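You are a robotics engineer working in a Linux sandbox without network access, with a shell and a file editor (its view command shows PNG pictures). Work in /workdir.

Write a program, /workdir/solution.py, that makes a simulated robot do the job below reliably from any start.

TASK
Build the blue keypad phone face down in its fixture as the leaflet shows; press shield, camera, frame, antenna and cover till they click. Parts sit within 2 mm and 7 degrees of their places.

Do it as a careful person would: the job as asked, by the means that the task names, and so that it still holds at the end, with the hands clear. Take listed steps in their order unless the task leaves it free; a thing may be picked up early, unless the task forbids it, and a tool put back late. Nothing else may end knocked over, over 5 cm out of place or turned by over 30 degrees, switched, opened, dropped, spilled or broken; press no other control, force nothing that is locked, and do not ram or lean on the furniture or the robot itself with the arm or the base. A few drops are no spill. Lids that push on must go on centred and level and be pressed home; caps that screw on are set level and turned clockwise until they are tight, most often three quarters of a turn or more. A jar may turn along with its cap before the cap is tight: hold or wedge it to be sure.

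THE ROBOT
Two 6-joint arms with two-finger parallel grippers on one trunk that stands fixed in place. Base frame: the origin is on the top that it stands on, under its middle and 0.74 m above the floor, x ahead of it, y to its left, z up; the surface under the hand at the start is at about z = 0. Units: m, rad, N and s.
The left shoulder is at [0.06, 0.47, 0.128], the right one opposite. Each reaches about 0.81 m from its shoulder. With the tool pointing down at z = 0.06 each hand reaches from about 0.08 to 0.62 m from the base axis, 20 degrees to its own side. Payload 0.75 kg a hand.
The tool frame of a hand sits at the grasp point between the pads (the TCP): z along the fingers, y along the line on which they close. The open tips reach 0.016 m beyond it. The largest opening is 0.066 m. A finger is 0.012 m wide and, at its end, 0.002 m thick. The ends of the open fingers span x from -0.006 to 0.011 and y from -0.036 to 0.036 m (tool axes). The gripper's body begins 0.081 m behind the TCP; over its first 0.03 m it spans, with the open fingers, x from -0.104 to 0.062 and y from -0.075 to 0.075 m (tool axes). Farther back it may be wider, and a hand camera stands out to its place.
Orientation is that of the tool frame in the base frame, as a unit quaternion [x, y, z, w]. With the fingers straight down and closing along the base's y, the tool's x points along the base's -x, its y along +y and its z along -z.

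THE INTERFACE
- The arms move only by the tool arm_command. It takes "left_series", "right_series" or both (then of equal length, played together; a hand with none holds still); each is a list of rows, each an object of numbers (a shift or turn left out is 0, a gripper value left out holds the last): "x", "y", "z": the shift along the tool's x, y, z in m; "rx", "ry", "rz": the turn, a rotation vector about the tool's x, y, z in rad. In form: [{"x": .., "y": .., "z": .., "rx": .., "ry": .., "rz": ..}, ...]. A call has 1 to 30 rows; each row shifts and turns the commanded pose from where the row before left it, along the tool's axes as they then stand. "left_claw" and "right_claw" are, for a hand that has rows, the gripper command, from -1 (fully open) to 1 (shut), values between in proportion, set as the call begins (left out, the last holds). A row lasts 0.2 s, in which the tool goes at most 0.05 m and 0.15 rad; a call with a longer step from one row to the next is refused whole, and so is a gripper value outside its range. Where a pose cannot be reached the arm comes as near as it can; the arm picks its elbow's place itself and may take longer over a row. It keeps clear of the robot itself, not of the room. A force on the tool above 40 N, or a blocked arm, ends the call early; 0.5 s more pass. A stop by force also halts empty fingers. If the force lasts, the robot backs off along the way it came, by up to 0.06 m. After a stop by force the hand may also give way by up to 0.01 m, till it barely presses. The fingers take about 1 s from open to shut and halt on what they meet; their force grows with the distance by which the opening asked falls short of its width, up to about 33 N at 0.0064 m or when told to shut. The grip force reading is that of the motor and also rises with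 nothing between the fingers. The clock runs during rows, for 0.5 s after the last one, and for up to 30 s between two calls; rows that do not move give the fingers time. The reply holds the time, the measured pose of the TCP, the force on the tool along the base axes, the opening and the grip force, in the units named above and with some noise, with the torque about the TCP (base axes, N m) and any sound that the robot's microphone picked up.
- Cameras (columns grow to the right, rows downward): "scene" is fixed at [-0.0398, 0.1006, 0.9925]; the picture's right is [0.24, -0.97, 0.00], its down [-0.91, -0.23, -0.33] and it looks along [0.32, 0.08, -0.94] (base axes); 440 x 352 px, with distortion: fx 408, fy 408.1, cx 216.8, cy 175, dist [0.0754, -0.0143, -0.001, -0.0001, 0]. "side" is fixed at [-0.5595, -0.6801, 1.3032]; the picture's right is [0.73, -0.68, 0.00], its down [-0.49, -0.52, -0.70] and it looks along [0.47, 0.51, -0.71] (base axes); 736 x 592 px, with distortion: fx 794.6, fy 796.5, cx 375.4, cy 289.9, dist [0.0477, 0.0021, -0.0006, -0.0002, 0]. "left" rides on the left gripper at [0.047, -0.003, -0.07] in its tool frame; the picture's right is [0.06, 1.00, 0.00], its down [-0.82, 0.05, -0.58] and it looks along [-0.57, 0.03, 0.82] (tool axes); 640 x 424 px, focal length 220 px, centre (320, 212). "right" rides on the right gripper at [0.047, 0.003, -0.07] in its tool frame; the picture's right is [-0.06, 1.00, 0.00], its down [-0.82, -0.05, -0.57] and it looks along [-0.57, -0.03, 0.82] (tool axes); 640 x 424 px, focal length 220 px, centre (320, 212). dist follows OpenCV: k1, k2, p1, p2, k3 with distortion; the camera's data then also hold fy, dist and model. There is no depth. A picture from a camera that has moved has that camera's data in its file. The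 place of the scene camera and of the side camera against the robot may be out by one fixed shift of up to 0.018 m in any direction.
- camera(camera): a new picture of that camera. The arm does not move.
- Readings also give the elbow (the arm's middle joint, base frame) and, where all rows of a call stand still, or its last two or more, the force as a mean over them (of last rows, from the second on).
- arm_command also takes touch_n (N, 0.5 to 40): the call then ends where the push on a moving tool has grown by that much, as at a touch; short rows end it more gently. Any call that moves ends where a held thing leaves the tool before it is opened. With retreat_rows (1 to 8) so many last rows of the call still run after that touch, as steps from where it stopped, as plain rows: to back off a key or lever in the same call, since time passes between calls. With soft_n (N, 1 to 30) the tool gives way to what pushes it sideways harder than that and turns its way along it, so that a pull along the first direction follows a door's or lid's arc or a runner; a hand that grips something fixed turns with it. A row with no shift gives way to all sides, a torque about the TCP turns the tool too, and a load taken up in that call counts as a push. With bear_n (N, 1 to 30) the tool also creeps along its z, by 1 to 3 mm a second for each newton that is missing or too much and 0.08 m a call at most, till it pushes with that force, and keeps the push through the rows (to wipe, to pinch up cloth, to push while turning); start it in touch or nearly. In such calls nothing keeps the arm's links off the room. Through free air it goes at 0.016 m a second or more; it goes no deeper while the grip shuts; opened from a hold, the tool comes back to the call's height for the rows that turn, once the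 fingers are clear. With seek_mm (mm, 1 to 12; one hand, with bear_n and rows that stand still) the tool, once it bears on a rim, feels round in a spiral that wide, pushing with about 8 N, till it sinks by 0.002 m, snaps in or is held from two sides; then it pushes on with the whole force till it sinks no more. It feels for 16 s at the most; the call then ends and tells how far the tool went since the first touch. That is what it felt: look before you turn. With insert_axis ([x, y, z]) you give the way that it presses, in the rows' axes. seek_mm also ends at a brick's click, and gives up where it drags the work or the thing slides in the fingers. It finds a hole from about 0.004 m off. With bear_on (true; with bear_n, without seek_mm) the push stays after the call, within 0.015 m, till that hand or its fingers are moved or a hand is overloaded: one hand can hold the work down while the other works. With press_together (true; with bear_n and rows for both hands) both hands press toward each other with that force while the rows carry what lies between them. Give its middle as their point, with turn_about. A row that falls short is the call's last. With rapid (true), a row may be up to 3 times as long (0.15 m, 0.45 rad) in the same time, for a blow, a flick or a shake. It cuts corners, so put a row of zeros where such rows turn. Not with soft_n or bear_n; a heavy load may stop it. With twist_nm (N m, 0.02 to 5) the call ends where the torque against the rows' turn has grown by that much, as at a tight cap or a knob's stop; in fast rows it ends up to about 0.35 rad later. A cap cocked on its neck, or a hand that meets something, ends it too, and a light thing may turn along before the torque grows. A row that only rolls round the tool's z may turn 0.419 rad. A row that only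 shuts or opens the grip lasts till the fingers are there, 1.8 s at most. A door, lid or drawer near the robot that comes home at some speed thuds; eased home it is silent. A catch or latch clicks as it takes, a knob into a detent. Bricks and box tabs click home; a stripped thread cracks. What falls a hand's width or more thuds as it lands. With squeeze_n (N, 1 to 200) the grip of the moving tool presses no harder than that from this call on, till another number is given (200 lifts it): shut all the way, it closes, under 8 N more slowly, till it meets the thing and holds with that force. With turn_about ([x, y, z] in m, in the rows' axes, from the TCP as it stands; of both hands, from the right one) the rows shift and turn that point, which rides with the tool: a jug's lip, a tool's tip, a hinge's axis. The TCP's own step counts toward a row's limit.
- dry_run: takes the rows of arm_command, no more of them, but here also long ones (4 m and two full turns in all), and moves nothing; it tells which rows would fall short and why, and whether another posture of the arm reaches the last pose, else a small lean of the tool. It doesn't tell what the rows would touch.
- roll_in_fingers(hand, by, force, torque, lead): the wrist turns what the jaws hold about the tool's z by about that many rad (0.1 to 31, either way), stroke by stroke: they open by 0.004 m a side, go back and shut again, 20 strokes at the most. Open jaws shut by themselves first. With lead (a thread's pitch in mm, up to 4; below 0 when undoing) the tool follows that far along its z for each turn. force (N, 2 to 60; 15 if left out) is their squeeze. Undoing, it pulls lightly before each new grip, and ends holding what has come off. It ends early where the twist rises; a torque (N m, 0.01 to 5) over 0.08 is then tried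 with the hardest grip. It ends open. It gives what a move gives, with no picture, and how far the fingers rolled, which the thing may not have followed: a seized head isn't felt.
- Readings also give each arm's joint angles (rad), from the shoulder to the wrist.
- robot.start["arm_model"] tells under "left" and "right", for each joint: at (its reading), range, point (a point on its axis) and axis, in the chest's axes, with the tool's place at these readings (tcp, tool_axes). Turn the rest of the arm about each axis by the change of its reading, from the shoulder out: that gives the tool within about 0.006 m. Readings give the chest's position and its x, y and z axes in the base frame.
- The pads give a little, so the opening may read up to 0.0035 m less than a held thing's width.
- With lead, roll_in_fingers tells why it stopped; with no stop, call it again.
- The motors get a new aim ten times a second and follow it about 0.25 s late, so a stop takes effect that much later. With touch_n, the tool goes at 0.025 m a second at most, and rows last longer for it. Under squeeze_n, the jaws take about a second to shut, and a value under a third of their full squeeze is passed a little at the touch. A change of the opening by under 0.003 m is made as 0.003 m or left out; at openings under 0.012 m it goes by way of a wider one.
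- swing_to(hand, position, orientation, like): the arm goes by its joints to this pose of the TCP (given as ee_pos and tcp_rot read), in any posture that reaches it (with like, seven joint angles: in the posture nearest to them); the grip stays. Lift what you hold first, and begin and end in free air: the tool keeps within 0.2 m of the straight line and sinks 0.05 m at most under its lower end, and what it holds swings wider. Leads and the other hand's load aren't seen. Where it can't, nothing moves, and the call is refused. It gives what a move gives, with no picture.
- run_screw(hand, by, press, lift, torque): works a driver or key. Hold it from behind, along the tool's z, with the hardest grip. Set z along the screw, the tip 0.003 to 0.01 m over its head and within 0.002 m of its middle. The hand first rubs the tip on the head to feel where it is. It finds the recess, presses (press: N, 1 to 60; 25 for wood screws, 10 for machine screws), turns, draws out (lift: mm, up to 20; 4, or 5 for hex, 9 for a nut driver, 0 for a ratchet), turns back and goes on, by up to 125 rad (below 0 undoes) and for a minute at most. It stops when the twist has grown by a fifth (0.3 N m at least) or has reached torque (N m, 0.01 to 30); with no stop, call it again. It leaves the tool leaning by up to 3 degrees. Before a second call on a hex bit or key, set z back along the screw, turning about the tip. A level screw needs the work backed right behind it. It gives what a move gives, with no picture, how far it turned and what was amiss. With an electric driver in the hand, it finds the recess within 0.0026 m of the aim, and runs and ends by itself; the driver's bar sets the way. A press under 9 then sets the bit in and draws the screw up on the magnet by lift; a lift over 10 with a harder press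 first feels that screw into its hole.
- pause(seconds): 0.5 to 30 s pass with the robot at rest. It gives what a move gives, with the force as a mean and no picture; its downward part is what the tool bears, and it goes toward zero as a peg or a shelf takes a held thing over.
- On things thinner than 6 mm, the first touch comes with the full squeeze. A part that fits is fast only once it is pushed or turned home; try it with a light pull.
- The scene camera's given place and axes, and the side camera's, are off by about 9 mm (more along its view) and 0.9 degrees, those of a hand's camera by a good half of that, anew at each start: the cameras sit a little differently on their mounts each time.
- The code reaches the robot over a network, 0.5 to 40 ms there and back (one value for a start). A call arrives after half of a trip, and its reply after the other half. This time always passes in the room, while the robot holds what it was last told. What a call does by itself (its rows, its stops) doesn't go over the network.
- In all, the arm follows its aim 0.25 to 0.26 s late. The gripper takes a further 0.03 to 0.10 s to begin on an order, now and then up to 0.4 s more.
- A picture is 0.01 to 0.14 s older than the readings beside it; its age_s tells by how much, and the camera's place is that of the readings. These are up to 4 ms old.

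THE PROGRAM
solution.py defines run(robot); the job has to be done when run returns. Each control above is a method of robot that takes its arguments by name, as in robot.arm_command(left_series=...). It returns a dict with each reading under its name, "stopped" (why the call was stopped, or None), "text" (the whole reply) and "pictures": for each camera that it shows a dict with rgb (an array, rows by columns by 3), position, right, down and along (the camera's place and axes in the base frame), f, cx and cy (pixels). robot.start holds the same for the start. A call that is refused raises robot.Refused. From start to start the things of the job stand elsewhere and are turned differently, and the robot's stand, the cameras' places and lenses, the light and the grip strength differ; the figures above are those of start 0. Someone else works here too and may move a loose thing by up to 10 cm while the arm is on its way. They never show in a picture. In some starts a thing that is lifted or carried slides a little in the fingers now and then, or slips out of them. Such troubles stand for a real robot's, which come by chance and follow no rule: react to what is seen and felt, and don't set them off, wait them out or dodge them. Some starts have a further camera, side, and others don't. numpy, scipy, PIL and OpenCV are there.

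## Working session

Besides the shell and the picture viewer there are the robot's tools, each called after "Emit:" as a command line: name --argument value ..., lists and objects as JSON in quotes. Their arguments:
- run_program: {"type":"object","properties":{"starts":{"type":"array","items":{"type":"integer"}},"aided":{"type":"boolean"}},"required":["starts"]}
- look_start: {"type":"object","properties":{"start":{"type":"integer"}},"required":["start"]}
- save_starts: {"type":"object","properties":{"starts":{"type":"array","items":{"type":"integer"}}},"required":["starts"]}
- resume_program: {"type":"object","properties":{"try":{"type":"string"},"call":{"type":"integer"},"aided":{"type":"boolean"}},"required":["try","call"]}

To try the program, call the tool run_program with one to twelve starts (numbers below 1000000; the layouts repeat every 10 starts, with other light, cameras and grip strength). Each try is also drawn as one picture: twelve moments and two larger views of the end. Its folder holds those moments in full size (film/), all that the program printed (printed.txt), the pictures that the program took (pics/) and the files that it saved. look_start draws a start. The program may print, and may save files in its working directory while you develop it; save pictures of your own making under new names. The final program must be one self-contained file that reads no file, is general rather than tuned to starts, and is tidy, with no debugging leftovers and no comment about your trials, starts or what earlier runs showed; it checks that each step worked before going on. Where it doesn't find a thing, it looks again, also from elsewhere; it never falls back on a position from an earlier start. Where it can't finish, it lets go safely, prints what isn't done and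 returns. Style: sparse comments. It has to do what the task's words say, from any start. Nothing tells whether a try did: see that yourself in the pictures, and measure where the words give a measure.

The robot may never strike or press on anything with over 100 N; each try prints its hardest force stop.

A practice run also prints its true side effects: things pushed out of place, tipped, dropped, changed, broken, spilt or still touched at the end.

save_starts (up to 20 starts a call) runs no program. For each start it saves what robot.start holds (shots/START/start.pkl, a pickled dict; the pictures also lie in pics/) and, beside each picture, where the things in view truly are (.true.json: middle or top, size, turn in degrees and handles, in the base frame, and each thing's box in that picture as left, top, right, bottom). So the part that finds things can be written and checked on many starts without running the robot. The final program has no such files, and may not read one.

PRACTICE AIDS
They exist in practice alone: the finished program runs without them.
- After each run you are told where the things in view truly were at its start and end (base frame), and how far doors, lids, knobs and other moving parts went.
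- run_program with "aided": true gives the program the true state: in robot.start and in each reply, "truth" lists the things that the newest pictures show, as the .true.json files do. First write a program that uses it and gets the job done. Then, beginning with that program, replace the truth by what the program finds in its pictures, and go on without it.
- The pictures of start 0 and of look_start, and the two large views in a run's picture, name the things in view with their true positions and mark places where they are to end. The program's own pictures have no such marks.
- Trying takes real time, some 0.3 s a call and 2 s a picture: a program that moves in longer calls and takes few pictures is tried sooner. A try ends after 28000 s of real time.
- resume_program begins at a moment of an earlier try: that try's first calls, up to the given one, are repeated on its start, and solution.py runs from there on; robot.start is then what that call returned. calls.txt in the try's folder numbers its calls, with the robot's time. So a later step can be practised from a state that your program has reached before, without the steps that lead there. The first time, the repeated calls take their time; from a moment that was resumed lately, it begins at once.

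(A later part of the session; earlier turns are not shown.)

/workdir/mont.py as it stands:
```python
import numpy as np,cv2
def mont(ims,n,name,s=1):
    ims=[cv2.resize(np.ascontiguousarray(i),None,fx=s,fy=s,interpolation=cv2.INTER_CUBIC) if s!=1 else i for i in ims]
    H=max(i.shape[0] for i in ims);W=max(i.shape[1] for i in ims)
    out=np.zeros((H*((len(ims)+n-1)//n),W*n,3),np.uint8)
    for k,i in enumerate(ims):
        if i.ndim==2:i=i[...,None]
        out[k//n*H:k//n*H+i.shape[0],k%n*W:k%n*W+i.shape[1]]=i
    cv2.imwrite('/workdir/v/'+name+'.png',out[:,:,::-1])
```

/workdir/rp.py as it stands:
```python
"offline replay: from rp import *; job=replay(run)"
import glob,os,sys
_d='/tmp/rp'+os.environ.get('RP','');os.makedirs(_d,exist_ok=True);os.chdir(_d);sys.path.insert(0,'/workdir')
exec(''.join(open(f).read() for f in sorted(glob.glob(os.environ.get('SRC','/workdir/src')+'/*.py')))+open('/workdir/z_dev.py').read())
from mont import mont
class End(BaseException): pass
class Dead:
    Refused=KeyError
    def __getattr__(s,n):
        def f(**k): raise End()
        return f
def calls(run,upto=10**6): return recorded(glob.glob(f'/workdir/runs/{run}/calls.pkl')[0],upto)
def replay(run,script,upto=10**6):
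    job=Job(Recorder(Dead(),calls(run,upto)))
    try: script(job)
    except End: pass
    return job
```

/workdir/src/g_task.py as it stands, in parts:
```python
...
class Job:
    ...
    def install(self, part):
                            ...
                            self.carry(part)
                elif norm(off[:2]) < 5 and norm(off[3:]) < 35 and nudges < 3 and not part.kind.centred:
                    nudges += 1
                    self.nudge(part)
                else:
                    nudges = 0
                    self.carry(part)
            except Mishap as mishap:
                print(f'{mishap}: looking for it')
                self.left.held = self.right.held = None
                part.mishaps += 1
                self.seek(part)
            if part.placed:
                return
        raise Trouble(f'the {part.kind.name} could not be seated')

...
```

View /workdir/v/a.png

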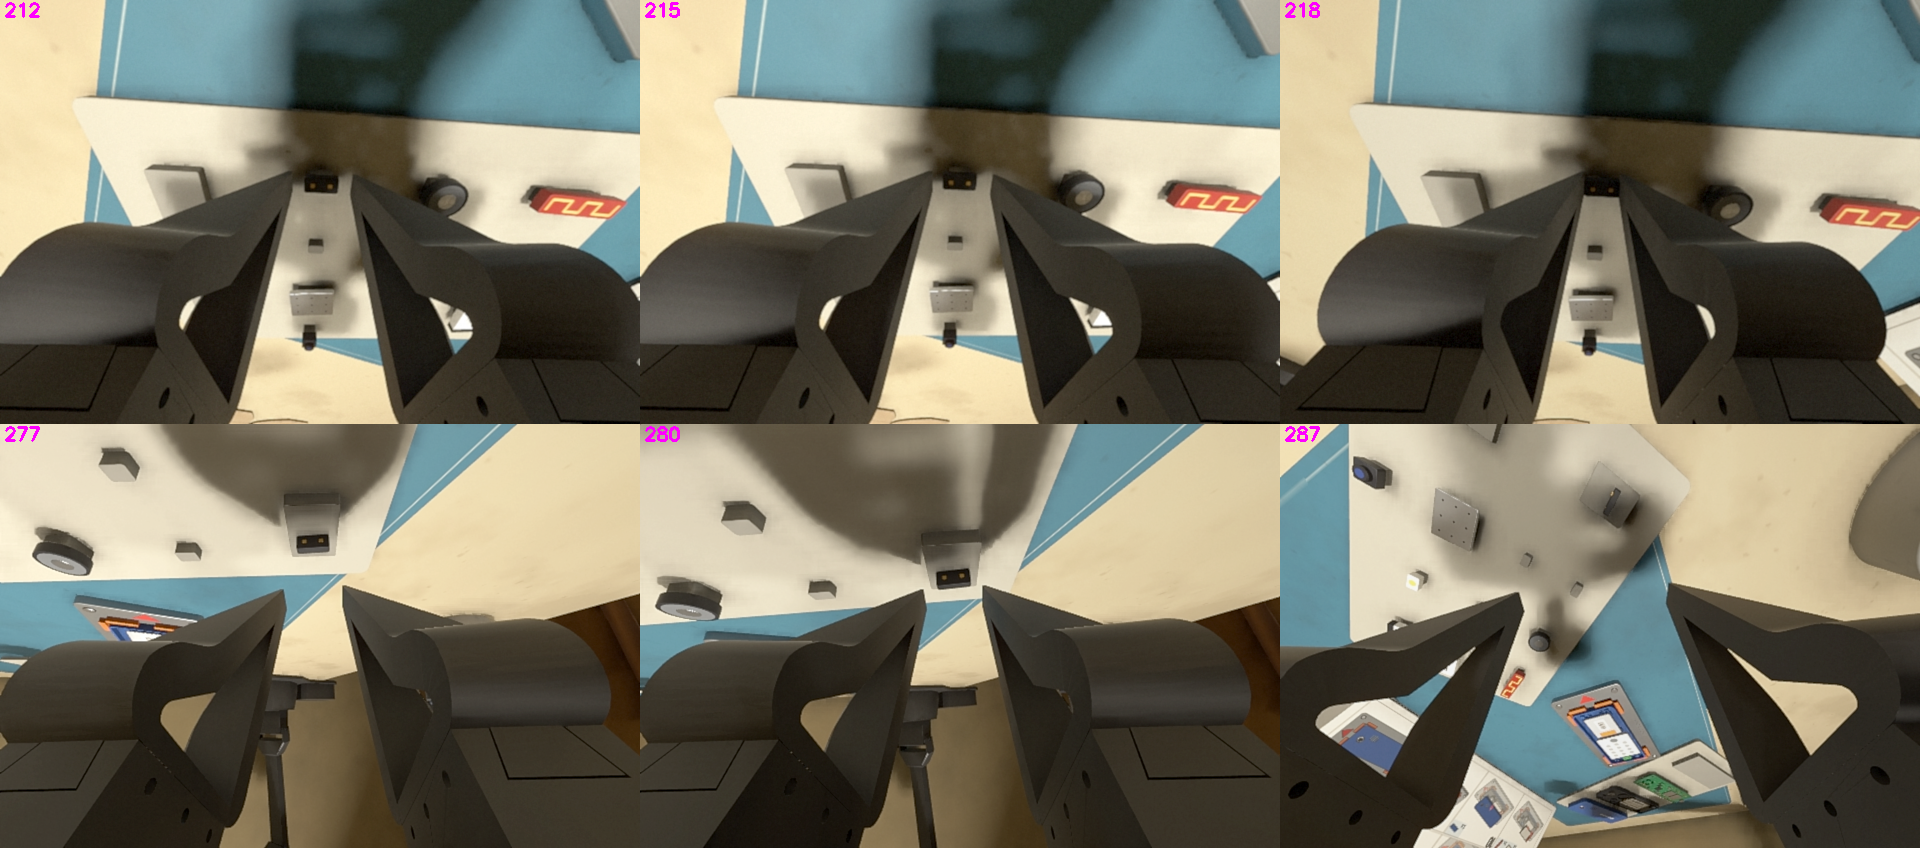

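```bash
cd /workdir; NOLOG=1 python - <<'E' | cut -c1-200
import sys;sys.argv=['x']
from rp import *
for i,c in enumerate(calls('030_start31',286)):
    if i in(284,285) and c[0]=='arm_command':
        for r in c[1]['right_series'][:9]: print(i,np.array([r.get(k,0) for k in('x','y','z','rx','ry','rz')])*1000)
E
grep -H "looking for it" runs/0{0,1,2[0-6]}*/printed.txt | sed 's/runs\///;s/.printed.txt//;s/: looking for it//' | uniq -c
```

```text
285 [  0.    -0.     0.    -0.     0.   114.14]
285 [  0.     0.     0.     0.    -0.   114.14]
285 [  0.    -0.     0.    -0.    -0.   114.14]
285 [  0.    -0.     0.     0.    -0.   114.14]
285 [  0.     0.     0.    -0.    -0.   111.64]
285 [ -0.     0.     0.    -0.     0.   111.64]
285 [  0.     0.     0.     0.     0.   111.64]
285 [ -0.     0.     0.     0.     0.   111.64]
285 [  0.     0.     0.    -0.    -0.   111.64]
      1 020_start1:the fingers did not close on the display
      1 020_start2:the fingers did not close on the earpiece
      2 020_start2:the earpiece is not where it was
      1 020_start2:the fingers did not close on the earpiece
      3 020_start2:the earpiece is not where it was
      1 020_start2:the fingers did not close on the earpiece
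      1 020_start3:the key sheet slipped out of the fingers
      1 020_start3:the camera is not where it was
      1 020_start6:the motor is not where it was
      2 020_start6:the motor is not in its seat
      2 020_start6:the motor slipped out of the fingers
      3 020_start7:the camera is not where it was
      1 024_start1:the battery slipped out of the fingers
      1 025_start10:the camera is no longer under the fingers
      1 025_start11:the motor is no longer under the fingers
      1 025_start13:the camera is not where it was
      1 025_start6:the camera is not where it was
      2 025_start6:the camera is not in its seat
      1 026_start14:the shield slipped out of the fingers
      1 026_start5:the microphone slipped out of the fingers
```

```bash
cd /workdir; wc -l src/*.py; cat mk.sh; cat src/f_arm.py
```

```text
   89 src/a_geometry.py
  114 src/b_world.py
   74 src/c_shapes.py
  191 src/d_models.py
  288 src/e_vision.py
  199 src/f_arm.py
  530 src/g_task.py
 1485 total
#!/bin/sh
cd /workdir; if [ -n "$1" ]; then cat src/*.py z_dev.py $1 > solution.py; else cat src/*.py > solution.py; fi; python -c "import ast;ast.parse(open('solution.py').read())"; wc -l solution.py

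# ---------------------------------------------------------------- arms

TIP = frame(3.5, 0, 15.8) @ DOWN                        # between the fingertips, z up along the fingers
PARK = {'left': frame(330, 340, 150, -45), 'right': frame(260, -390, 140, 60)}
PLAY = np.array([4, 10.5, 8, 4, 2, 5]) / 1000           # how far friction holds each joint back, rad
STIFFNESS = np.array([43, 265, 227, 10.4, 37, 10.4]) * 1000
SIDE = 577                                              # the arms stay within the table's sides, where a wall may stand
LOWEST, HIGHEST = np.array([-3, -1.2, 0.62, -3, 0.2, -2.95]), np.array([3, 1.2, 3.05, 3, 2.15, 2.95])


class Trouble(Exception):
    pass


class Mishap(Trouble):
    """A part is not where it should be, and has to be looked for."""


def raised(T, height):
    return frame(z=height) @ T


def between(A, B, step, turn):
    v = untwist(inv(A) @ B)
    n = int(np.ceil(max(norm(v[:3]) / step, norm(v[3:]) / turn, 1e-6)))
    return [A @ twist(v * k / n) for k in range(1, n + 1)]


def row(A, B):
    v = untwist(inv(A) @ B)
    return dict(zip(('x', 'y', 'z', 'rx', 'ry', 'rz'), map(float, np.r_[v[:3] / 1000, v[3:]])))


def overhang(q):
    """How far the upper arm, leaning back, stands out over the table's side."""
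    return 470 - 300 * np.sin(q[1]) * np.sin(q[0]) + 55 * np.cos(q[0]) - SIDE


class Arm(Limb):
    """Moves the fingertips to true poses, allowing for the readings' errors and the joints' sag and play."""

    def __init__(self, robot, world, name):
        super().__init__(world, name, robot.start)
        self.robot, self.other, self.held, self.clicks = robot, None, None, 0
        self.sag, self.trend = np.array([0, -9, 0, 8, -1, 0]) / 1000, np.zeros(6)
        self.rebase()

    def rebase(self):
        self.command, self.aim = self.reading, inverse(self.side, self.reading)

    def tips(self):
        self.assume(self.reading)
        return self.tool.pose() @ TIP

    def outward(self, T):
        return T[:2, 3] - (60, 470 * self.side)

    def joints_for(self, tips):
        T = inv(self.base.pose()) @ tips @ inv(self.wrist.state @ self.tool.state @ TIP)
        return inverse(self.side, T) - self.linkage.state

    def reaches(self, tips):
        if not all(((LOWEST < q) & (q < HIGHEST)).all() for q in map(self.joints_for, (tips, raised(tips, 25)))):
            return False
        if overhang(self.joints_for(tips)) > 0 or abs(moved(tips, (0, 0, 145))[1]) + 100 > SIDE:
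            return False
        away = min(self.outward(tips), tips[:2, 3], key=norm)
        if norm(away) > 260:
            return True
        self.other.park()
        out, near = (forward(self.side, self.joints_for(frame(*away * share) @ tips) + self.sag)[0] for share in (0.3, -0.035))
        reply = self.robot.dry_run(**{self.name + '_series': [row(self.command, out), row(out, near)]})
        return 'fall short' not in reply['text']

    def bowed(self, T):
        """Joint angles for a tool pose, which leans forward as far as it takes to keep the upper arm over the table."""
        for _ in range(3):
            T[:3, :3] = tilted(-max(overhang(inverse(self.side, T)), 0) / 2.8)[:3, :3] @ T[:3, :3]
        return inverse(self.side, T)

    def rows_through(self, path, load=0.0):
        rows = []
        for q in path:
            self.trend = np.where(np.abs(q - self.aim) > 3e-4, np.sign(q - self.aim), self.trend)
            self.aim = q
            lead = self.sag + PLAY * self.trend + load
            lead[1] += max(norm(self.outward(forward(self.side, q)[0])) - 400, 0) * (2.5 * self.trend[1] - 5) / 1e5
            for T in between(self.command, forward(self.side, q + lead)[0], 49, 0.148):
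                rows.append(row(self.command, T))
                self.command = T
        return rows

    def listen(self, reply):
        self.clicks += 'snap' in reply['text'] or 'click' in reply['text']

    def send(self, rows, **options):
        """Plays the rows; tells whether all of them ran."""
        for first in range(0, len(rows), 30):
            origin = self.reading[:2, 3]
            reply = self.robot.arm_command(**{self.name + '_series': rows[first:first + 30]}, **options)
            self.note(reply)
            self.force = np.array(reply.get(self.name + '_mean force', reply[self.name + '_force']))
            self.listen(reply)
            stopped = reply['stopped'] or 'out of reach' in reply['text']
            if stopped:
                self.rebase()
            if self.held and (self.opening < self.held.width - 3 or 'left the tool' in reply['text']):
                back = origin - self.reading[:2, 3]
                self.held.put(None, frame(*back * 65 / max(norm(back), 65)) @ self.held.pose(), np.zeros(6))
                raise Mishap(f'the {self.held.kind.name} slipped out of the fingers')
            if stopped:
                return False
        return True

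    def load(self, force):
        """How far the soft joints must be aimed beyond their place for the tips to press straight down."""
        T, screws = forward(self.side, self.aim)
        down = np.array([0, 0, -force])
        return screws.T @ np.r_[down, np.cross((T @ TIP)[:3, 3], down)] / STIFFNESS

    def go(self, *goals, step=35, force=0):
        path = [self.aim]
        for end in map(self.joints_for, goals):
            if abs(end[5] - path[-1][5]) > 1.5:
                path += [np.r_[path[-1][:5], roll] for roll in np.linspace(path[-1][5], end[5], 5)[1:]]
            line = between(forward(self.side, path[-1])[0], forward(self.side, end)[0], step, min(0.02 + step / 200, 0.11))
            path += map(self.bowed, line)
        return self.send(self.rows_through(path[1:], self.load(force)) + [{}])

    def push(self, force):
        load = self.load(force)
        self.trend = np.sign(load) * (np.abs(load) > 1e-3)
        return self.send(self.rows_through([self.aim], load) + [{}] * 3)

    def learn(self, gain):
        self.sag += gain * np.clip(self.aim - inverse(self.side, self.reading), -0.015, 0.015)

    def travel(self, goal, height=55):
        """Up, across and down, with the other arm out of the way; higher if something stops the arm."""
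        if goal is not PARK[self.name]:
            self.other.park()
        for extra in (0, 25, 60):
            here = self.tips()
            level = max(height + extra, min(here[2, 3], goal[2, 3]))
            if norm(goal[:2, 3] - here[:2, 3]) < 15 and not extra:
                level = min(here[2, 3], goal[2, 3])
            if self.go(*(raised(T, level - T[2, 3]) for T in (here, goal) if T[2, 3] < level - 1), goal):
                return self.learn(0.5)
        raise Trouble(f'the {self.name} arm was stopped on its way')

    def park(self, height=55):
        if norm(self.tips()[:2, 3] - PARK[self.name][:2, 3]) > 30:
            self.travel(PARK[self.name], height)

    def miss(self, goal, sideways, upward):
        """How far the tips are from the goal, as a share of the tolerances."""
        off = six(inv(goal) @ self.tips())
        return max(norm(off[:2]) / sideways, abs(off[2]) / upward, norm(off[3:]) / (0.4 + sideways / 2))

    def swung(self, goal, rise):
        """A pose on the way down to the goal; the way swings, so that each joint keeps turning in one direction."""
        reach = norm(self.outward(goal))
        out, T = np.r_[self.outward(goal), 0] / reach, raised(goal, rise)
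        swing = np.interp(reach, (460, 570), (0.27, 0.1)) * np.cross((0, 0, 1), out) + 0.2 * out
        T[:3, :3] = cv2.Rodrigues(np.radians(swing * rise))[0] @ T[:3, :3]
        return T

    def approach(self, goal, low, look, sideways, upward):
        """Comes down onto goal() in steps that correct the aim, with a look from low above it; False if the tips are blocked."""
        for n in range(5):
            self.go(raised(goal(), low + 11), self.swung(goal(), low + 11), self.swung(goal(), low + 5), step=3)
            self.learn(0.9)
            self.go(self.swung(goal(), low), step=3)
            self.learn(0.65)
            look()
            if n < 3 and self.miss(self.swung(goal(), low), sideways + 0.8, upward + 1) > 1:
                continue
            deeper = 0.3
            for _ in range(3):
                free, high = self.go(self.swung(goal(), -deeper), step=2.6), self.tips()[2, 3] - goal()[2, 3]
                if not free or self.force[2] > 9 and high > 1:
                    return False
                if high < upward:
                    break
                deeper += min(high, 1.5)
            if self.miss(goal(), sideways, upward + 0.6) < 1 + n / 6:
                break
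        return True

    def grip(self, opening):
        self.send([{}], squeeze_n=14, **{self.name + '_claw': float(np.clip(1 - opening / 33, -1, 1))})

    def picture(self):
        reply = self.robot.camera(camera=self.name)
        self.listen(reply)
        self.assume(self.reading)
        return Picture(reply['pictures'][self.name], self)
```

```bash
cd /workdir; sed -n 1,420p src/g_task.py
```

```text
# ---------------------------------------------------------------- the job

GOOD = 0.42                                             # share of edges that match when a thing is there
NARROW, WIDE = (5, 3.5, 2.5), (12, 8, 5, 3.5, 2.5)      # how far edges are sought in each round of a fit, pixels
STAGE = frame(*KIT[1].stored)                           # the display's stand, where the right hand passes parts on
TUMBLES = [tilted(*angles) for angles in ((0, 0), (180, 0), (90, 0), (0, 90), (-90, 0), (0, -90))]
PROUD = 0.8                                             # how high a part stands before it has clicked
SEATED, CENTRED = 2.0, 0.7                              # how far a seated part's corners and centred point may seem off


def viewpoint(point, yaw, distance, pitch=0.0, roll=0.0):
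    """The fingertips' pose from which the hand camera has the point in plain view."""
    in_view = frame(47 - 0.2 * distance, 0, 0.98 * distance - 70)
    return frame(*point, yaw) @ tilted(pitch, roll) @ DOWN @ inv(in_view) @ TIP


def overlap(points, width, opening):
    """How deep fingers that close from the opening to the width reach into points given in the tips' frame."""
    x, y, z = points[np.abs(points[:, 1]) > width / 2 - 0.5].T
    return (z - np.maximum(np.maximum((np.abs(x) - 7) / 0.3, (np.abs(y) - opening / 2 - 2) / 0.42), 0)).max()


class Part(Body):
    def __init__(self, world, kind, board):
        super().__init__(world, board, frame(*kind.stored), (0.3, 0.3, 0.1, 0.1, 0.1, 0.5), Shape(kind.model))
        self.kind, self.width, self.placed, self.mishaps = kind, 0.0, False, 0
        self.half, self.middle = np.r_[self.shape.half, self.shape.top / 2], frame(z=self.shape.top / 2)
        self.rests = [frame(z=np.abs(turn[2, :3]) @ self.half) @ turn @ inv(self.middle) for turn in TUMBLES]
        self.cloud = moved(self.middle, np.mgrid[-2:3, -2:3, -2:3].reshape(3, -1).T * self.half / 2.2)
        self.chunky = self.half[2] > self.half[:2].min() / 4

    def loosen_by(self, *sigma, axes=np.eye(4)):
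        self.loosen(sigma, np.diag([1, 1, 1, 1, 1, self.kind.turns > 0]) @ adjoint(axes))

    def rest(self):
        """The part's pose over a point on the ground if it lay flat on the side that is now lowest."""
        return min(self.rests, key=lambda rest: lean(self.pose() @ inv(rest)))

    def upright(self):
        return self.rest() is self.rests[0]

    def lying(self):
        ground = self.pose() @ inv(self.rest())
        return self.pose() if lean(ground) > 4 else frame(*ground[:3, 3], heading(ground)) @ self.rest()

    def heights(self, pose):
        return moved(pose, self.shape.corners)[:, 2]

    def width_at(self, tips):
        x, y, z = moved(inv(tips), self.shape.surface if self.upright() else self.shape.corners).T
        return np.ptp(y[(np.abs(x) < 5) & (z > 0.5) if self.upright() else z > -1])

    def certainty(self, pictures):
        """How surely the pictures just fitted show the part; colours count for more where there are few edges."""
        edges, alike = self.seen / len(pictures), np.mean([likeness(picture, self) for picture in pictures])
        return self.match * edges / (edges + 6) * ((edges + 400 * alike) / (edges + 400)) ** 2

    def lies_at(self, pose):
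        off, point = inv(pose) @ self.pose(), self.kind.centred
        corners = np.c_[rect(0, 0, *2 * self.shape.half), np.full(4, self.shape.top / 2)]
        if point and np.abs(moved(off, point) - point)[:2].max() > CENTRED:
            return False
        return norm(moved(off, corners) - corners, axis=1).max() < SEATED


@dataclass
class Grasp:
    arm: Arm
    pose: np.ndarray    # of the fingertips on the part
    width: float
    opening: float
    holder: Body        # where the part can go in this grasp
    seat: np.ndarray
    floor: float        # the tips' lowest z in the holder


class Job:
    def __init__(self, robot):
        self.world = world = World()
        self.left, self.right = Arm(robot, world, 'left'), Arm(robot, world, 'right')
        self.left.other, self.right.other = self.right, self.left
        lying = (50, 50, 1.5, 0.15, 0.15, 30)
        self.fixture = Body(world, None, frame(z=7.5), lying, Shape(fixture_model()))
        self.boards = {name: Body(world, None, frame(z=6), lying, Shape(stands_model(name))) for name in BOARDS}
        self.parts = {kind.name: Part(world, kind, self.boards[kind.board]) for kind in KIT}
        self.solids = [self.fixture, *self.boards.values(), *self.parts.values()]
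        self.found, self.covered = {self.left.tool, self.right.tool}, set()

    def seat_of(self, part):
        """The holder, and the pose in it at which the part comes to rest when let go."""
        return self.parts.get(part.kind.holder, self.fixture), raised(frame(*part.kind.seat), PROUD * bool(part.kind.press))

    def home(self, part):
        holder, seat = self.seat_of(part)
        return holder.pose() @ seat

    # ------------------------------------------------------------ looking

    def located(self, body):
        return body in self.found or body.parent is not None and self.located(body.parent)

    def in_view(self, picture):
        return [body for body in self.solids if body not in self.covered and self.located(body)
                and picture.shows(body) and norm(picture.seen_pose(body)[:3, 3]) < 240 + 4 * body.shape.radius]

    def update(self, picture, reaches=NARROW):
        picture.arm.assume(picture.reading)
        bodies = self.in_view(picture)
        for part in self.parts.values():
            part.match, part.seen = 0.0, 0
        if bodies:
            fit(picture, bodies, reaches)

    def agree(self, pictures, part, reaches=NARROW):
        """Fits the pictures; notes on the part how well it matches in all of them."""
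        matched = seen = 0
        for picture in pictures:
            self.update(picture, reaches)
            matched, seen = matched + part.match * part.seen, seen + part.seen
        part.match, part.seen = matched / (seen + 2), seen
        return part.match

    def refit(self, pictures, part, slip):
        """Fits the pictures with the part free to have shifted by about slip."""
        part.loosen_by(*slip)
        self.agree(pictures, part, WIDE[:-1])
        return self.agree(pictures, part, WIDE[-1:])

    def views(self, point, distance, angles, turn=0):
        """Pictures of a point, one for each pitch and roll from which a hand can look at it."""
        point = np.array([np.clip(point[0], 150, 455), *point[1:]])
        arms, pictures = (self.left, self.right) if point[1] > -30 else (self.right, self.left), []
        for pitch, roll in angles:
            tilts = sorted(product(range(-36, 40, 9), repeat=2), key=lambda tilt: np.hypot(tilt[0] - pitch, tilt[1] - roll))
            options = ((arm, viewpoint(point, turn - 70 * arm.side, distance, *tilt)) for tilt in tilts[:40] for arm in arms)
            arm, pose = next((option for option in options if option[0].reaches(option[1])), (None, None))
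            if arm:
                with suppress(Trouble):
                    arm.travel(pose)
                    if arm.opening < 55:
                        arm.grip(66)
                    pictures.append(arm.picture())
        return pictures

    def side_views(self, part, angles=((0, -18), (0, 18))):
        return self.views(moved(part.pose(), (0, 0, part.half[2])), 118 + 0.7 * part.shape.radius, angles)

    def discover(self, picture, body, middle):
        """Searches the table round a point for the fixture or a stocked board."""
        shape = next((Shape(stocked_model(name)) for name in BOARDS if self.boards[name] is body), body.shape)
        group = [solid for solid in self.solids if body in (solid, solid.parent)]
        level, arm = body.state[2, 3], picture.arm
        arm.assume(picture.reading)
        errors = (0,) if arm.camera.doubt(None)[2] < 4 else (-14, 0, 14)
        options = sorted((c for error in errors for c in candidates(picture, frame(*middle, level + error), shape, 190, 180, 2)),
                         key=lambda c: -c[0])

        def trial(_, pose):
            body.put(None, raised(pose, level - pose[2, 3]), body.sigma)
            self.world.measure(body.against(arm.camera)[:3], (0, 0, pose[2, 3] - level), (2, 2, 7))
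            self.world.measure(body.against(arm.camera)[5:], [0], [0.04])
            fit(picture, group, (10, 7, 5, 3.5, 2.5))
            return sum(member.match * member.seen for member in group) / (sum(member.seen for member in group) + 25)

        before = self.world.snapshot()
        if self.world.best(trial, options[:3]) > GOOD:
            self.found.add(body)
        else:
            self.world.restore(before)
        return body in self.found

    def survey(self, arm, body, spots, yaw):
        for spot in spots:
            arm.travel(viewpoint((*spot, 0), yaw, 290), 150)
            if self.discover(arm.picture(), body, spot):
                return
        raise Trouble('the fixture or a parts board was not found')

    def calibrate(self, arm, target, yaw):
        """Views from several sides tell the errors of the arm's readings and of its camera's place."""
        pictures, doubts = [], self.world.P.copy()
        views = [(0, 210, 0, 0, 66), (45, 170, 12, 0, 66), (25, 140, -20, 18, 45), (-45, 150, -15, -5, 25), (-25, 135, 18, -18, 66)]
        for turn, distance, pitch, roll, opening in views:
            pose = viewpoint(target, yaw + turn, distance, pitch, roll)
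            if arm.reaches(pose):
                arm.grip(opening)
                arm.travel(pose)
                picture = arm.picture()
                self.update(picture, (20, 13, 8, 5, 3.5, 2.5) if len(pictures) < 3 else (10, 7, 4, 2.5))
                pictures.append(picture)
        self.world.P = doubts
        for picture in pictures:
            self.update(picture)
        for picture in pictures:
            fit(picture, [arm.tool], (10, 6, 4, 2.5), finger_edges)
        return pictures

    def begin(self):
        left, right, fixture, small = self.left, self.right, self.fixture, self.boards['small']
        right.park(200)
        self.survey(left, fixture, [(310, 170), (310, 60), (310, 290), (430, 170), (220, 170)], -90)
        pictures = self.calibrate(left, fixture.pose()[:3, 3], -90)
        if sum(picture.redness(fixture, (81, 0, 0)) - picture.redness(fixture, (-81, 0, 0)) for picture in pictures) < 0:
            fixture.turn(180)
        self.survey(left, self.boards['large'], [(350, 390), (350, 290), (350, 460)], -90)
        self.survey(right, small, [(280, -70), (280, -170), (200, 0), (380, -70)], 90)
        self.calibrate(right, small.pose()[:3, 3] - (20, 20, 0), 75)

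    # ------------------------------------------------------------ finding a part that was moved or has fallen

    def relief(self, part):
        """A function that gives the height of what lies at given points, the part left out."""
        points = [moved(body.pose(), body.shape.surface) for body in self.solids if body is not part]
        points += [moved(self.boards[name].pose(), np.mgrid[-w:w, -h:h, :1].reshape(3, -1).T / 2) for name, (w, h) in BOARDS.items()]
        points, heights = np.vstack(points), np.zeros((2600, 2600), np.float32)
        cells = lambda points: tuple(np.clip(np.int32(2 * points[:, :2] + 1300.5), 0, 2599).T)
        np.maximum.at(heights, cells(points), np.float32(points[:, 2]))
        heights = cv2.morphologyEx(heights, cv2.MORPH_CLOSE, np.ones((3, 3), np.uint8))
        return lambda points: heights[cells(points)]

    def suppose(self, part, pose, pictures, relief):
        """Fits the pictures with the part lying near the pose, and level unless the ground is uneven there."""
        uneven = np.ptp(relief(moved(pose, part.cloud))) > 0.8
        self.covered.discard(part)
        part.put(None, pose, np.zeros(6))
        part.loosen_by(3, 3, *((4, 9, 9) if uneven else (1.5, 0.7, 0.7)), 8, axes=inv(part.rest()))
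        return self.agree(pictures, part, (8, 5, 4, 2.5))

    def sightings(self, part, picture, middle, span, relief):
        """Poses in which the part may lie, to account for edges that no known thing explains; each with its score."""
        self.covered.add(part)
        self.update(picture)
        picture.explained = cv2.dilate(picture.matched, np.ones((4, 4), np.uint8))
        turns, eye = part.kind.turns, picture.arm.camera.pose()[:3, 3]
        rests = [(part.rests[0], turns and 180 / turns, 6)]
        if part.chunky:
            rests += [(part.rests[1], turns and 180 / turns, 2), (part.rests[2], 90, 3)]
            rests += [(part.rests[3], 90, 2)] * bool(turns == 2 and part.half[2] > part.half[1] / 5)
        before, results = self.world.snapshot(), []
        for rest, turn, count in rests:
            for _, pose in candidates(picture, frame(*middle, 8), part.shape, span, turn, count, rest):
                ray = (pose @ part.middle)[:3, 3] - eye
                for level in np.arange(30, -0.5, -0.5):
                    lowered = frame(*ray * (level - 8) / ray[2]) @ pose
                    if np.percentile(relief(moved(lowered, part.cloud)), 70) > level - 0.3:
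                        break
                self.suppose(part, lowered, [picture], relief)
                if part.pose()[0, 3] < 540:
                    results.append((part.certainty([picture]) * (1 if part.upright() else 0.8), part.pose()))
                self.world.restore(before)
        self.covered.add(part)
        return results

    def inspect(self, part, pose, relief):
        """Looks closely from three sides at a place; notes how the part lies there, and tells how sure that is."""
        middle = (pose @ part.middle)[:3, 3]
        pictures = self.views(middle, 118 + 0.7 * part.shape.radius, ((18, 0), (0, -27), (0, 27)))
        seen = [sighting for picture in pictures for sighting in self.sightings(part, picture, middle[:2], 20, relief)]
        poses = [pose] + [pose for _, pose in sorted(seen, key=lambda sighting: -sighting[0])[:6]]

        def trial(pose, flip=np.eye(4)):
            self.suppose(part, pose @ part.middle @ flip @ inv(part.middle), pictures, relief)
            return (self.agree(pictures, part, NARROW[1:]) - 0.4) * part.seen * part.certainty(pictures)

        if len(pictures) < 2:
            return 0
        self.world.best(trial, zip(poses))
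        self.world.best(trial, product([part.pose()], TUMBLES[:1 + part.chunky]))
        return (self.agree(pictures, part) > 0.5) * part.certainty(pictures)

    def seek(self, part):
        """Looks round the part's last known place, then ever farther off, and inspects the likeliest sightings."""
        last, relief = part.pose()[:2, 3], self.relief(part)
        part.attach(None)
        self.found.add(part)
        self.covered.add(part)
        spots = sorted(product(range(150, 460, 100), range(-260, 500, 125)), key=lambda spot: norm(spot - last))
        seen, tried = [], []
        for n, spot in enumerate([last, last] + spots):
            for picture in self.views((*spot, 7), 165 + part.shape.radius, [(0, 0)], (0, 65, -30)[n % 3]):
                seen += self.sightings(part, picture, spot, 150, relief)
            worth, enough = max(0.35 - 0.04 * n, 0.12), max(0.38 - 0.02 * n, 0.24)
            for score, pose in sorted(seen, key=lambda sighting: -sighting[0]):
                if score > worth and all(norm(pose[:2, 3] - place) > 15 or sure > enough for place, sure in tried):
                    tried.append((pose[:2, 3], self.inspect(part, pose, relief)))
                    if tried[-1][1] > enough:
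                        return
                    self.covered.add(part)
        raise Trouble(f'the {part.kind.name} was not found')

    # ------------------------------------------------------------ handling

    def surroundings(self, part):
        """Points on whatever lies round the part and under it."""
        reach = part.shape.half.min() + 40
        points = np.mgrid[-reach:reach:0.7, -reach:reach:0.7].reshape(2, -1).T + part.pose()[:2, 3]
        return np.c_[points, np.maximum(self.relief(part)(points), min(3, part.heights(part.pose()).min()))]

    def grasps(self, part):
        """Ways to take the part to its seat, or to the stage to be taken anew, each with a cost."""
        kind, lying, stage = part.kind, part.lying(), self.boards['small']
        grips, arms = kind.grips, [self.left]
        if kind.board == 'small':
            grips = grips + [(0, grips[0][1], turn, None) for turn in ((90,) if kind.turns else (90, 45, -45))]
            arms += [self.right] * bool(norm((stage.pose() @ STAGE - lying)[:2, 3]) > 25)
        for (rank, pitch), arm, (x, height, yaw, floor) in product(enumerate((0, 7, -12, 14, -24, 21)), arms, grips):
            direct, rise = arm is self.left and floor is not None, 4 * abs(np.sin(np.radians(pitch)))
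            holder, seat = self.seat_of(part) if direct else (stage, STAGE)
            pose = min((frame(x * direct, 0, height + rise, yaw + flip) @ tilted(pitch) for flip in (0, 180)),
                       key=lambda pose: max(abs(arm.joints_for(end @ pose)[5]) for end in (lying, holder.pose() @ seat)))
            cost = rank + 0.5 * (arm is self.right) + 3 * (floor is None) + abs(x - grips[0][0]) / 22
            yield cost, Grasp(arm, pose, part.width_at(frame(x * direct, 0, height, yaw)), 0, holder, seat, floor + rise if direct else 0)

    def rightings(self, part):
        """Ways to take a part that has tumbled and to let it go over the stage, turned toward upright."""
        rest, stage = part.rest(), self.boards['small']
        height = max(np.abs(rest[2, :3]) @ part.half - 2.5, 1)
        for arm, yaw, x, pitch, bearing in product((self.left, self.right), (0, 90, 180, 270), (0, -4, 4), (-33, 35, -18, 18, 0), (0, 90, 180, 270)):
            level = inv(rest) @ frame(0, 0, height, yaw) @ frame(x)
            pose = level @ frame(z=4.5 * abs(np.sin(np.radians(pitch)))) @ tilted(pitch)
            end = max((0, 44, -36), key=lambda end: (tilted(end) @ inv(pose))[2, 2] - abs(end) / 1000)
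            seat = frame(yaw=bearing) @ tilted(end) @ inv(pose)
            seat = STAGE @ frame(*-(seat @ part.middle)[:2, 3], -part.heights(seat).min()) @ seat
            strain = sum(norm(arm.joints_for(place @ pose)[3:] - (0, 1.3, 0)) for place in (part.lying(), stage.pose() @ seat))
            cost = -6 * seat[2, 2] + (yaw % 180 > 0) + abs(x) / 4 + abs(pitch) / 50 + strain / 4
            yield cost, Grasp(arm, pose, part.width_at(level), 0, stage, seat, STAGE[2, 3] + 0.5 + abs(end) / 12)

    def choose(self, part):
        """The cheapest grasp that an arm can reach with room for its fingers; after repeated mishaps, others get a chance."""
        lying, around, options = part.lying(), self.surroundings(part), []
        chance = np.random.default_rng(part.mishaps)
        for cost, grasp in self.grasps(part) if part.upright() else self.rightings(part):
            tips, up = lying @ grasp.pose, grasp.pose[:3, 2]
            cost += chance.uniform(0, max(part.mishaps - 2, 0))
            for spare in (10, 5) if grasp.width < 61 else ():
                opening = min(grasp.width + spare, 66)
                depth = max(overlap(moved(inv(tips), around), grasp.width, opening), 0)
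                lift = min(depth, 2, part.heights(inv(grasp.pose)).max() - 1.2)
                options.append((cost + 2 / spare + 4 * max(depth - 0.3, 0), replace(grasp, pose=frame(*lift * up) @ grasp.pose, opening=opening)))
        for _, grasp in sorted(options, key=lambda option: option[0]):
            if grasp.arm.reaches(lying @ grasp.pose) and (part.upright() or grasp.arm.reaches(grasp.holder.pose() @ grasp.seat @ grasp.pose)):
                return grasp
        raise Trouble(f'the {part.kind.name} is out of reach')

    def watch(self, arm):
        """Sees whether the held part has sunk or shifted between the pads; it has if that matches clearly better."""
        part, pictures = arm.held, [arm.picture()]

        def trial(sunk, along, up, tilt, margin, reaches):
            part.state = inv(arm.tool.pose()) @ raised(part.pose(), -sunk)
            part.loosen_by(along, 0.05, up, 0.1, tilt, 0.1, axes=inv(part.state) @ TIP)
            return self.agree(pictures, part, reaches) - margin * (0.03 + 1 / np.sqrt(part.seen + 1))

        self.world.best(trial, [(0, 0.1, 0.1, 0.2, 0, NARROW), (2.8, 0.25, 1, 2, 0.25, NARROW), (0, 1.5, 1.5, 2.5, 1, WIDE)])

    def pick(self, part, grasp):
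        arm, least = grasp.arm, 0.2 / 2 ** part.mishaps
        over = lambda height: raised(part.lying() @ grasp.pose, height)
        clear = part.heights(part.lying()).max() - over(0)[2, 3] + 3

        def look():
            if self.agree([arm.picture()], part) < 1.5 * least:
                raise Mishap(f'the {part.kind.name} is no longer under the fingers')

        arm.grip(grasp.opening)
        arm.travel(over(max(clear + 20, 42 - over(0)[2, 3])))
        part.loosen_by(0.7, 0.7, 0.05, 0.1, 0.1, 1, axes=inv(part.rest()))
        pictures = [arm.picture()]
        self.agree(pictures, part, WIDE)
        if part.certainty(pictures) < least:
            raise Mishap(f'the {part.kind.name} is not where it was')
        if not arm.approach(lambda: over(0), clear + 2, look, (grasp.opening - grasp.width) / 10 + 0.4, 0.45):
            arm.go(raised(arm.tips(), -0.3))
        arm.grip(0)
        part.width = arm.opening + 0.7
        if abs(part.width - grasp.width) > 2:
            arm.grip(min(max(part.width, grasp.width) + 4, 66))
            raise Mishap(f'the fingers did not close on the {part.kind.name}')
        arm.assume(arm.reading)
        part.loosen_by(0.7, 2, 0.25, 0.7, 0.4, 5, axes=grasp.pose)
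        part.attach(arm.tool)
        H = adjoint(inv(grasp.pose)) @ part.against(arm.tool)
        self.world.measure(H[[1, 5]], untwist(inv(grasp.pose) @ inv(part.state) @ TIP)[[1, 5]], [0.25, 0.01])
        arm.held = part
        self.agree([arm.picture()], part)
        arm.go(raised(arm.tips(), 20), step=8)

    def place(self, grasp):
        """Lowers the held part onto its seat, or till the tips are at their floor, and lets it go."""
        arm, part, holder, seat = grasp.arm, grasp.arm.held, grasp.holder, grasp.seat
        tolerance = 1.5 if holder is self.boards['small'] else 0.75
        over = lambda height: raised(holder.pose() @ seat, height) @ inv(part.state) @ TIP
        goal = lambda: over(max(grasp.floor - (seat @ inv(part.state) @ TIP)[2, 3], 0))
        arm.travel(over(20), 42)
        self.watch(arm)
        arm.approach(goal, 5, lambda: self.watch(arm), tolerance, 0.3 + tolerance)
        arm.held = None
        arm.grip(part.width + 2.6)
        part.put(holder, seat, np.zeros(6))
        part.loosen_by(*(tolerance * np.array([0.5, 0.5, 0.2, 0.3, 0.3, 1.5])))
        arm.go(raised(arm.tips(), 22), step=6)

    def seated(self, part, margin):
        """Looks from two sides; the part sits in its seat unless a pose well off it matches better by the margin."""
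        pictures = self.side_views(part)
        part.put(*self.seat_of(part), np.zeros(6))
        before = self.world.snapshot()
        loose = self.refit(pictures, part, (2, 2, 1.5, *np.full(3, 1 + 60 / part.shape.radius)))
        astray, shifted = not part.lies_at(self.home(part)), self.world.snapshot()
        self.world.restore(before)
        part.loosen_by(0.3, 0.3, 0.2, 0.3, 0.3, 1)
        if loose > self.agree(pictures, part) + margin and astray:
            self.world.restore(shifted)
            self.agree(pictures, part, WIDE[-1:])
        if part.match < GOOD or part.certainty(pictures) < 0.12:
            raise Mishap(f'the {part.kind.name} is not in its seat')
        return part.lies_at(self.home(part))

    def touch(self, part, x, y):
```

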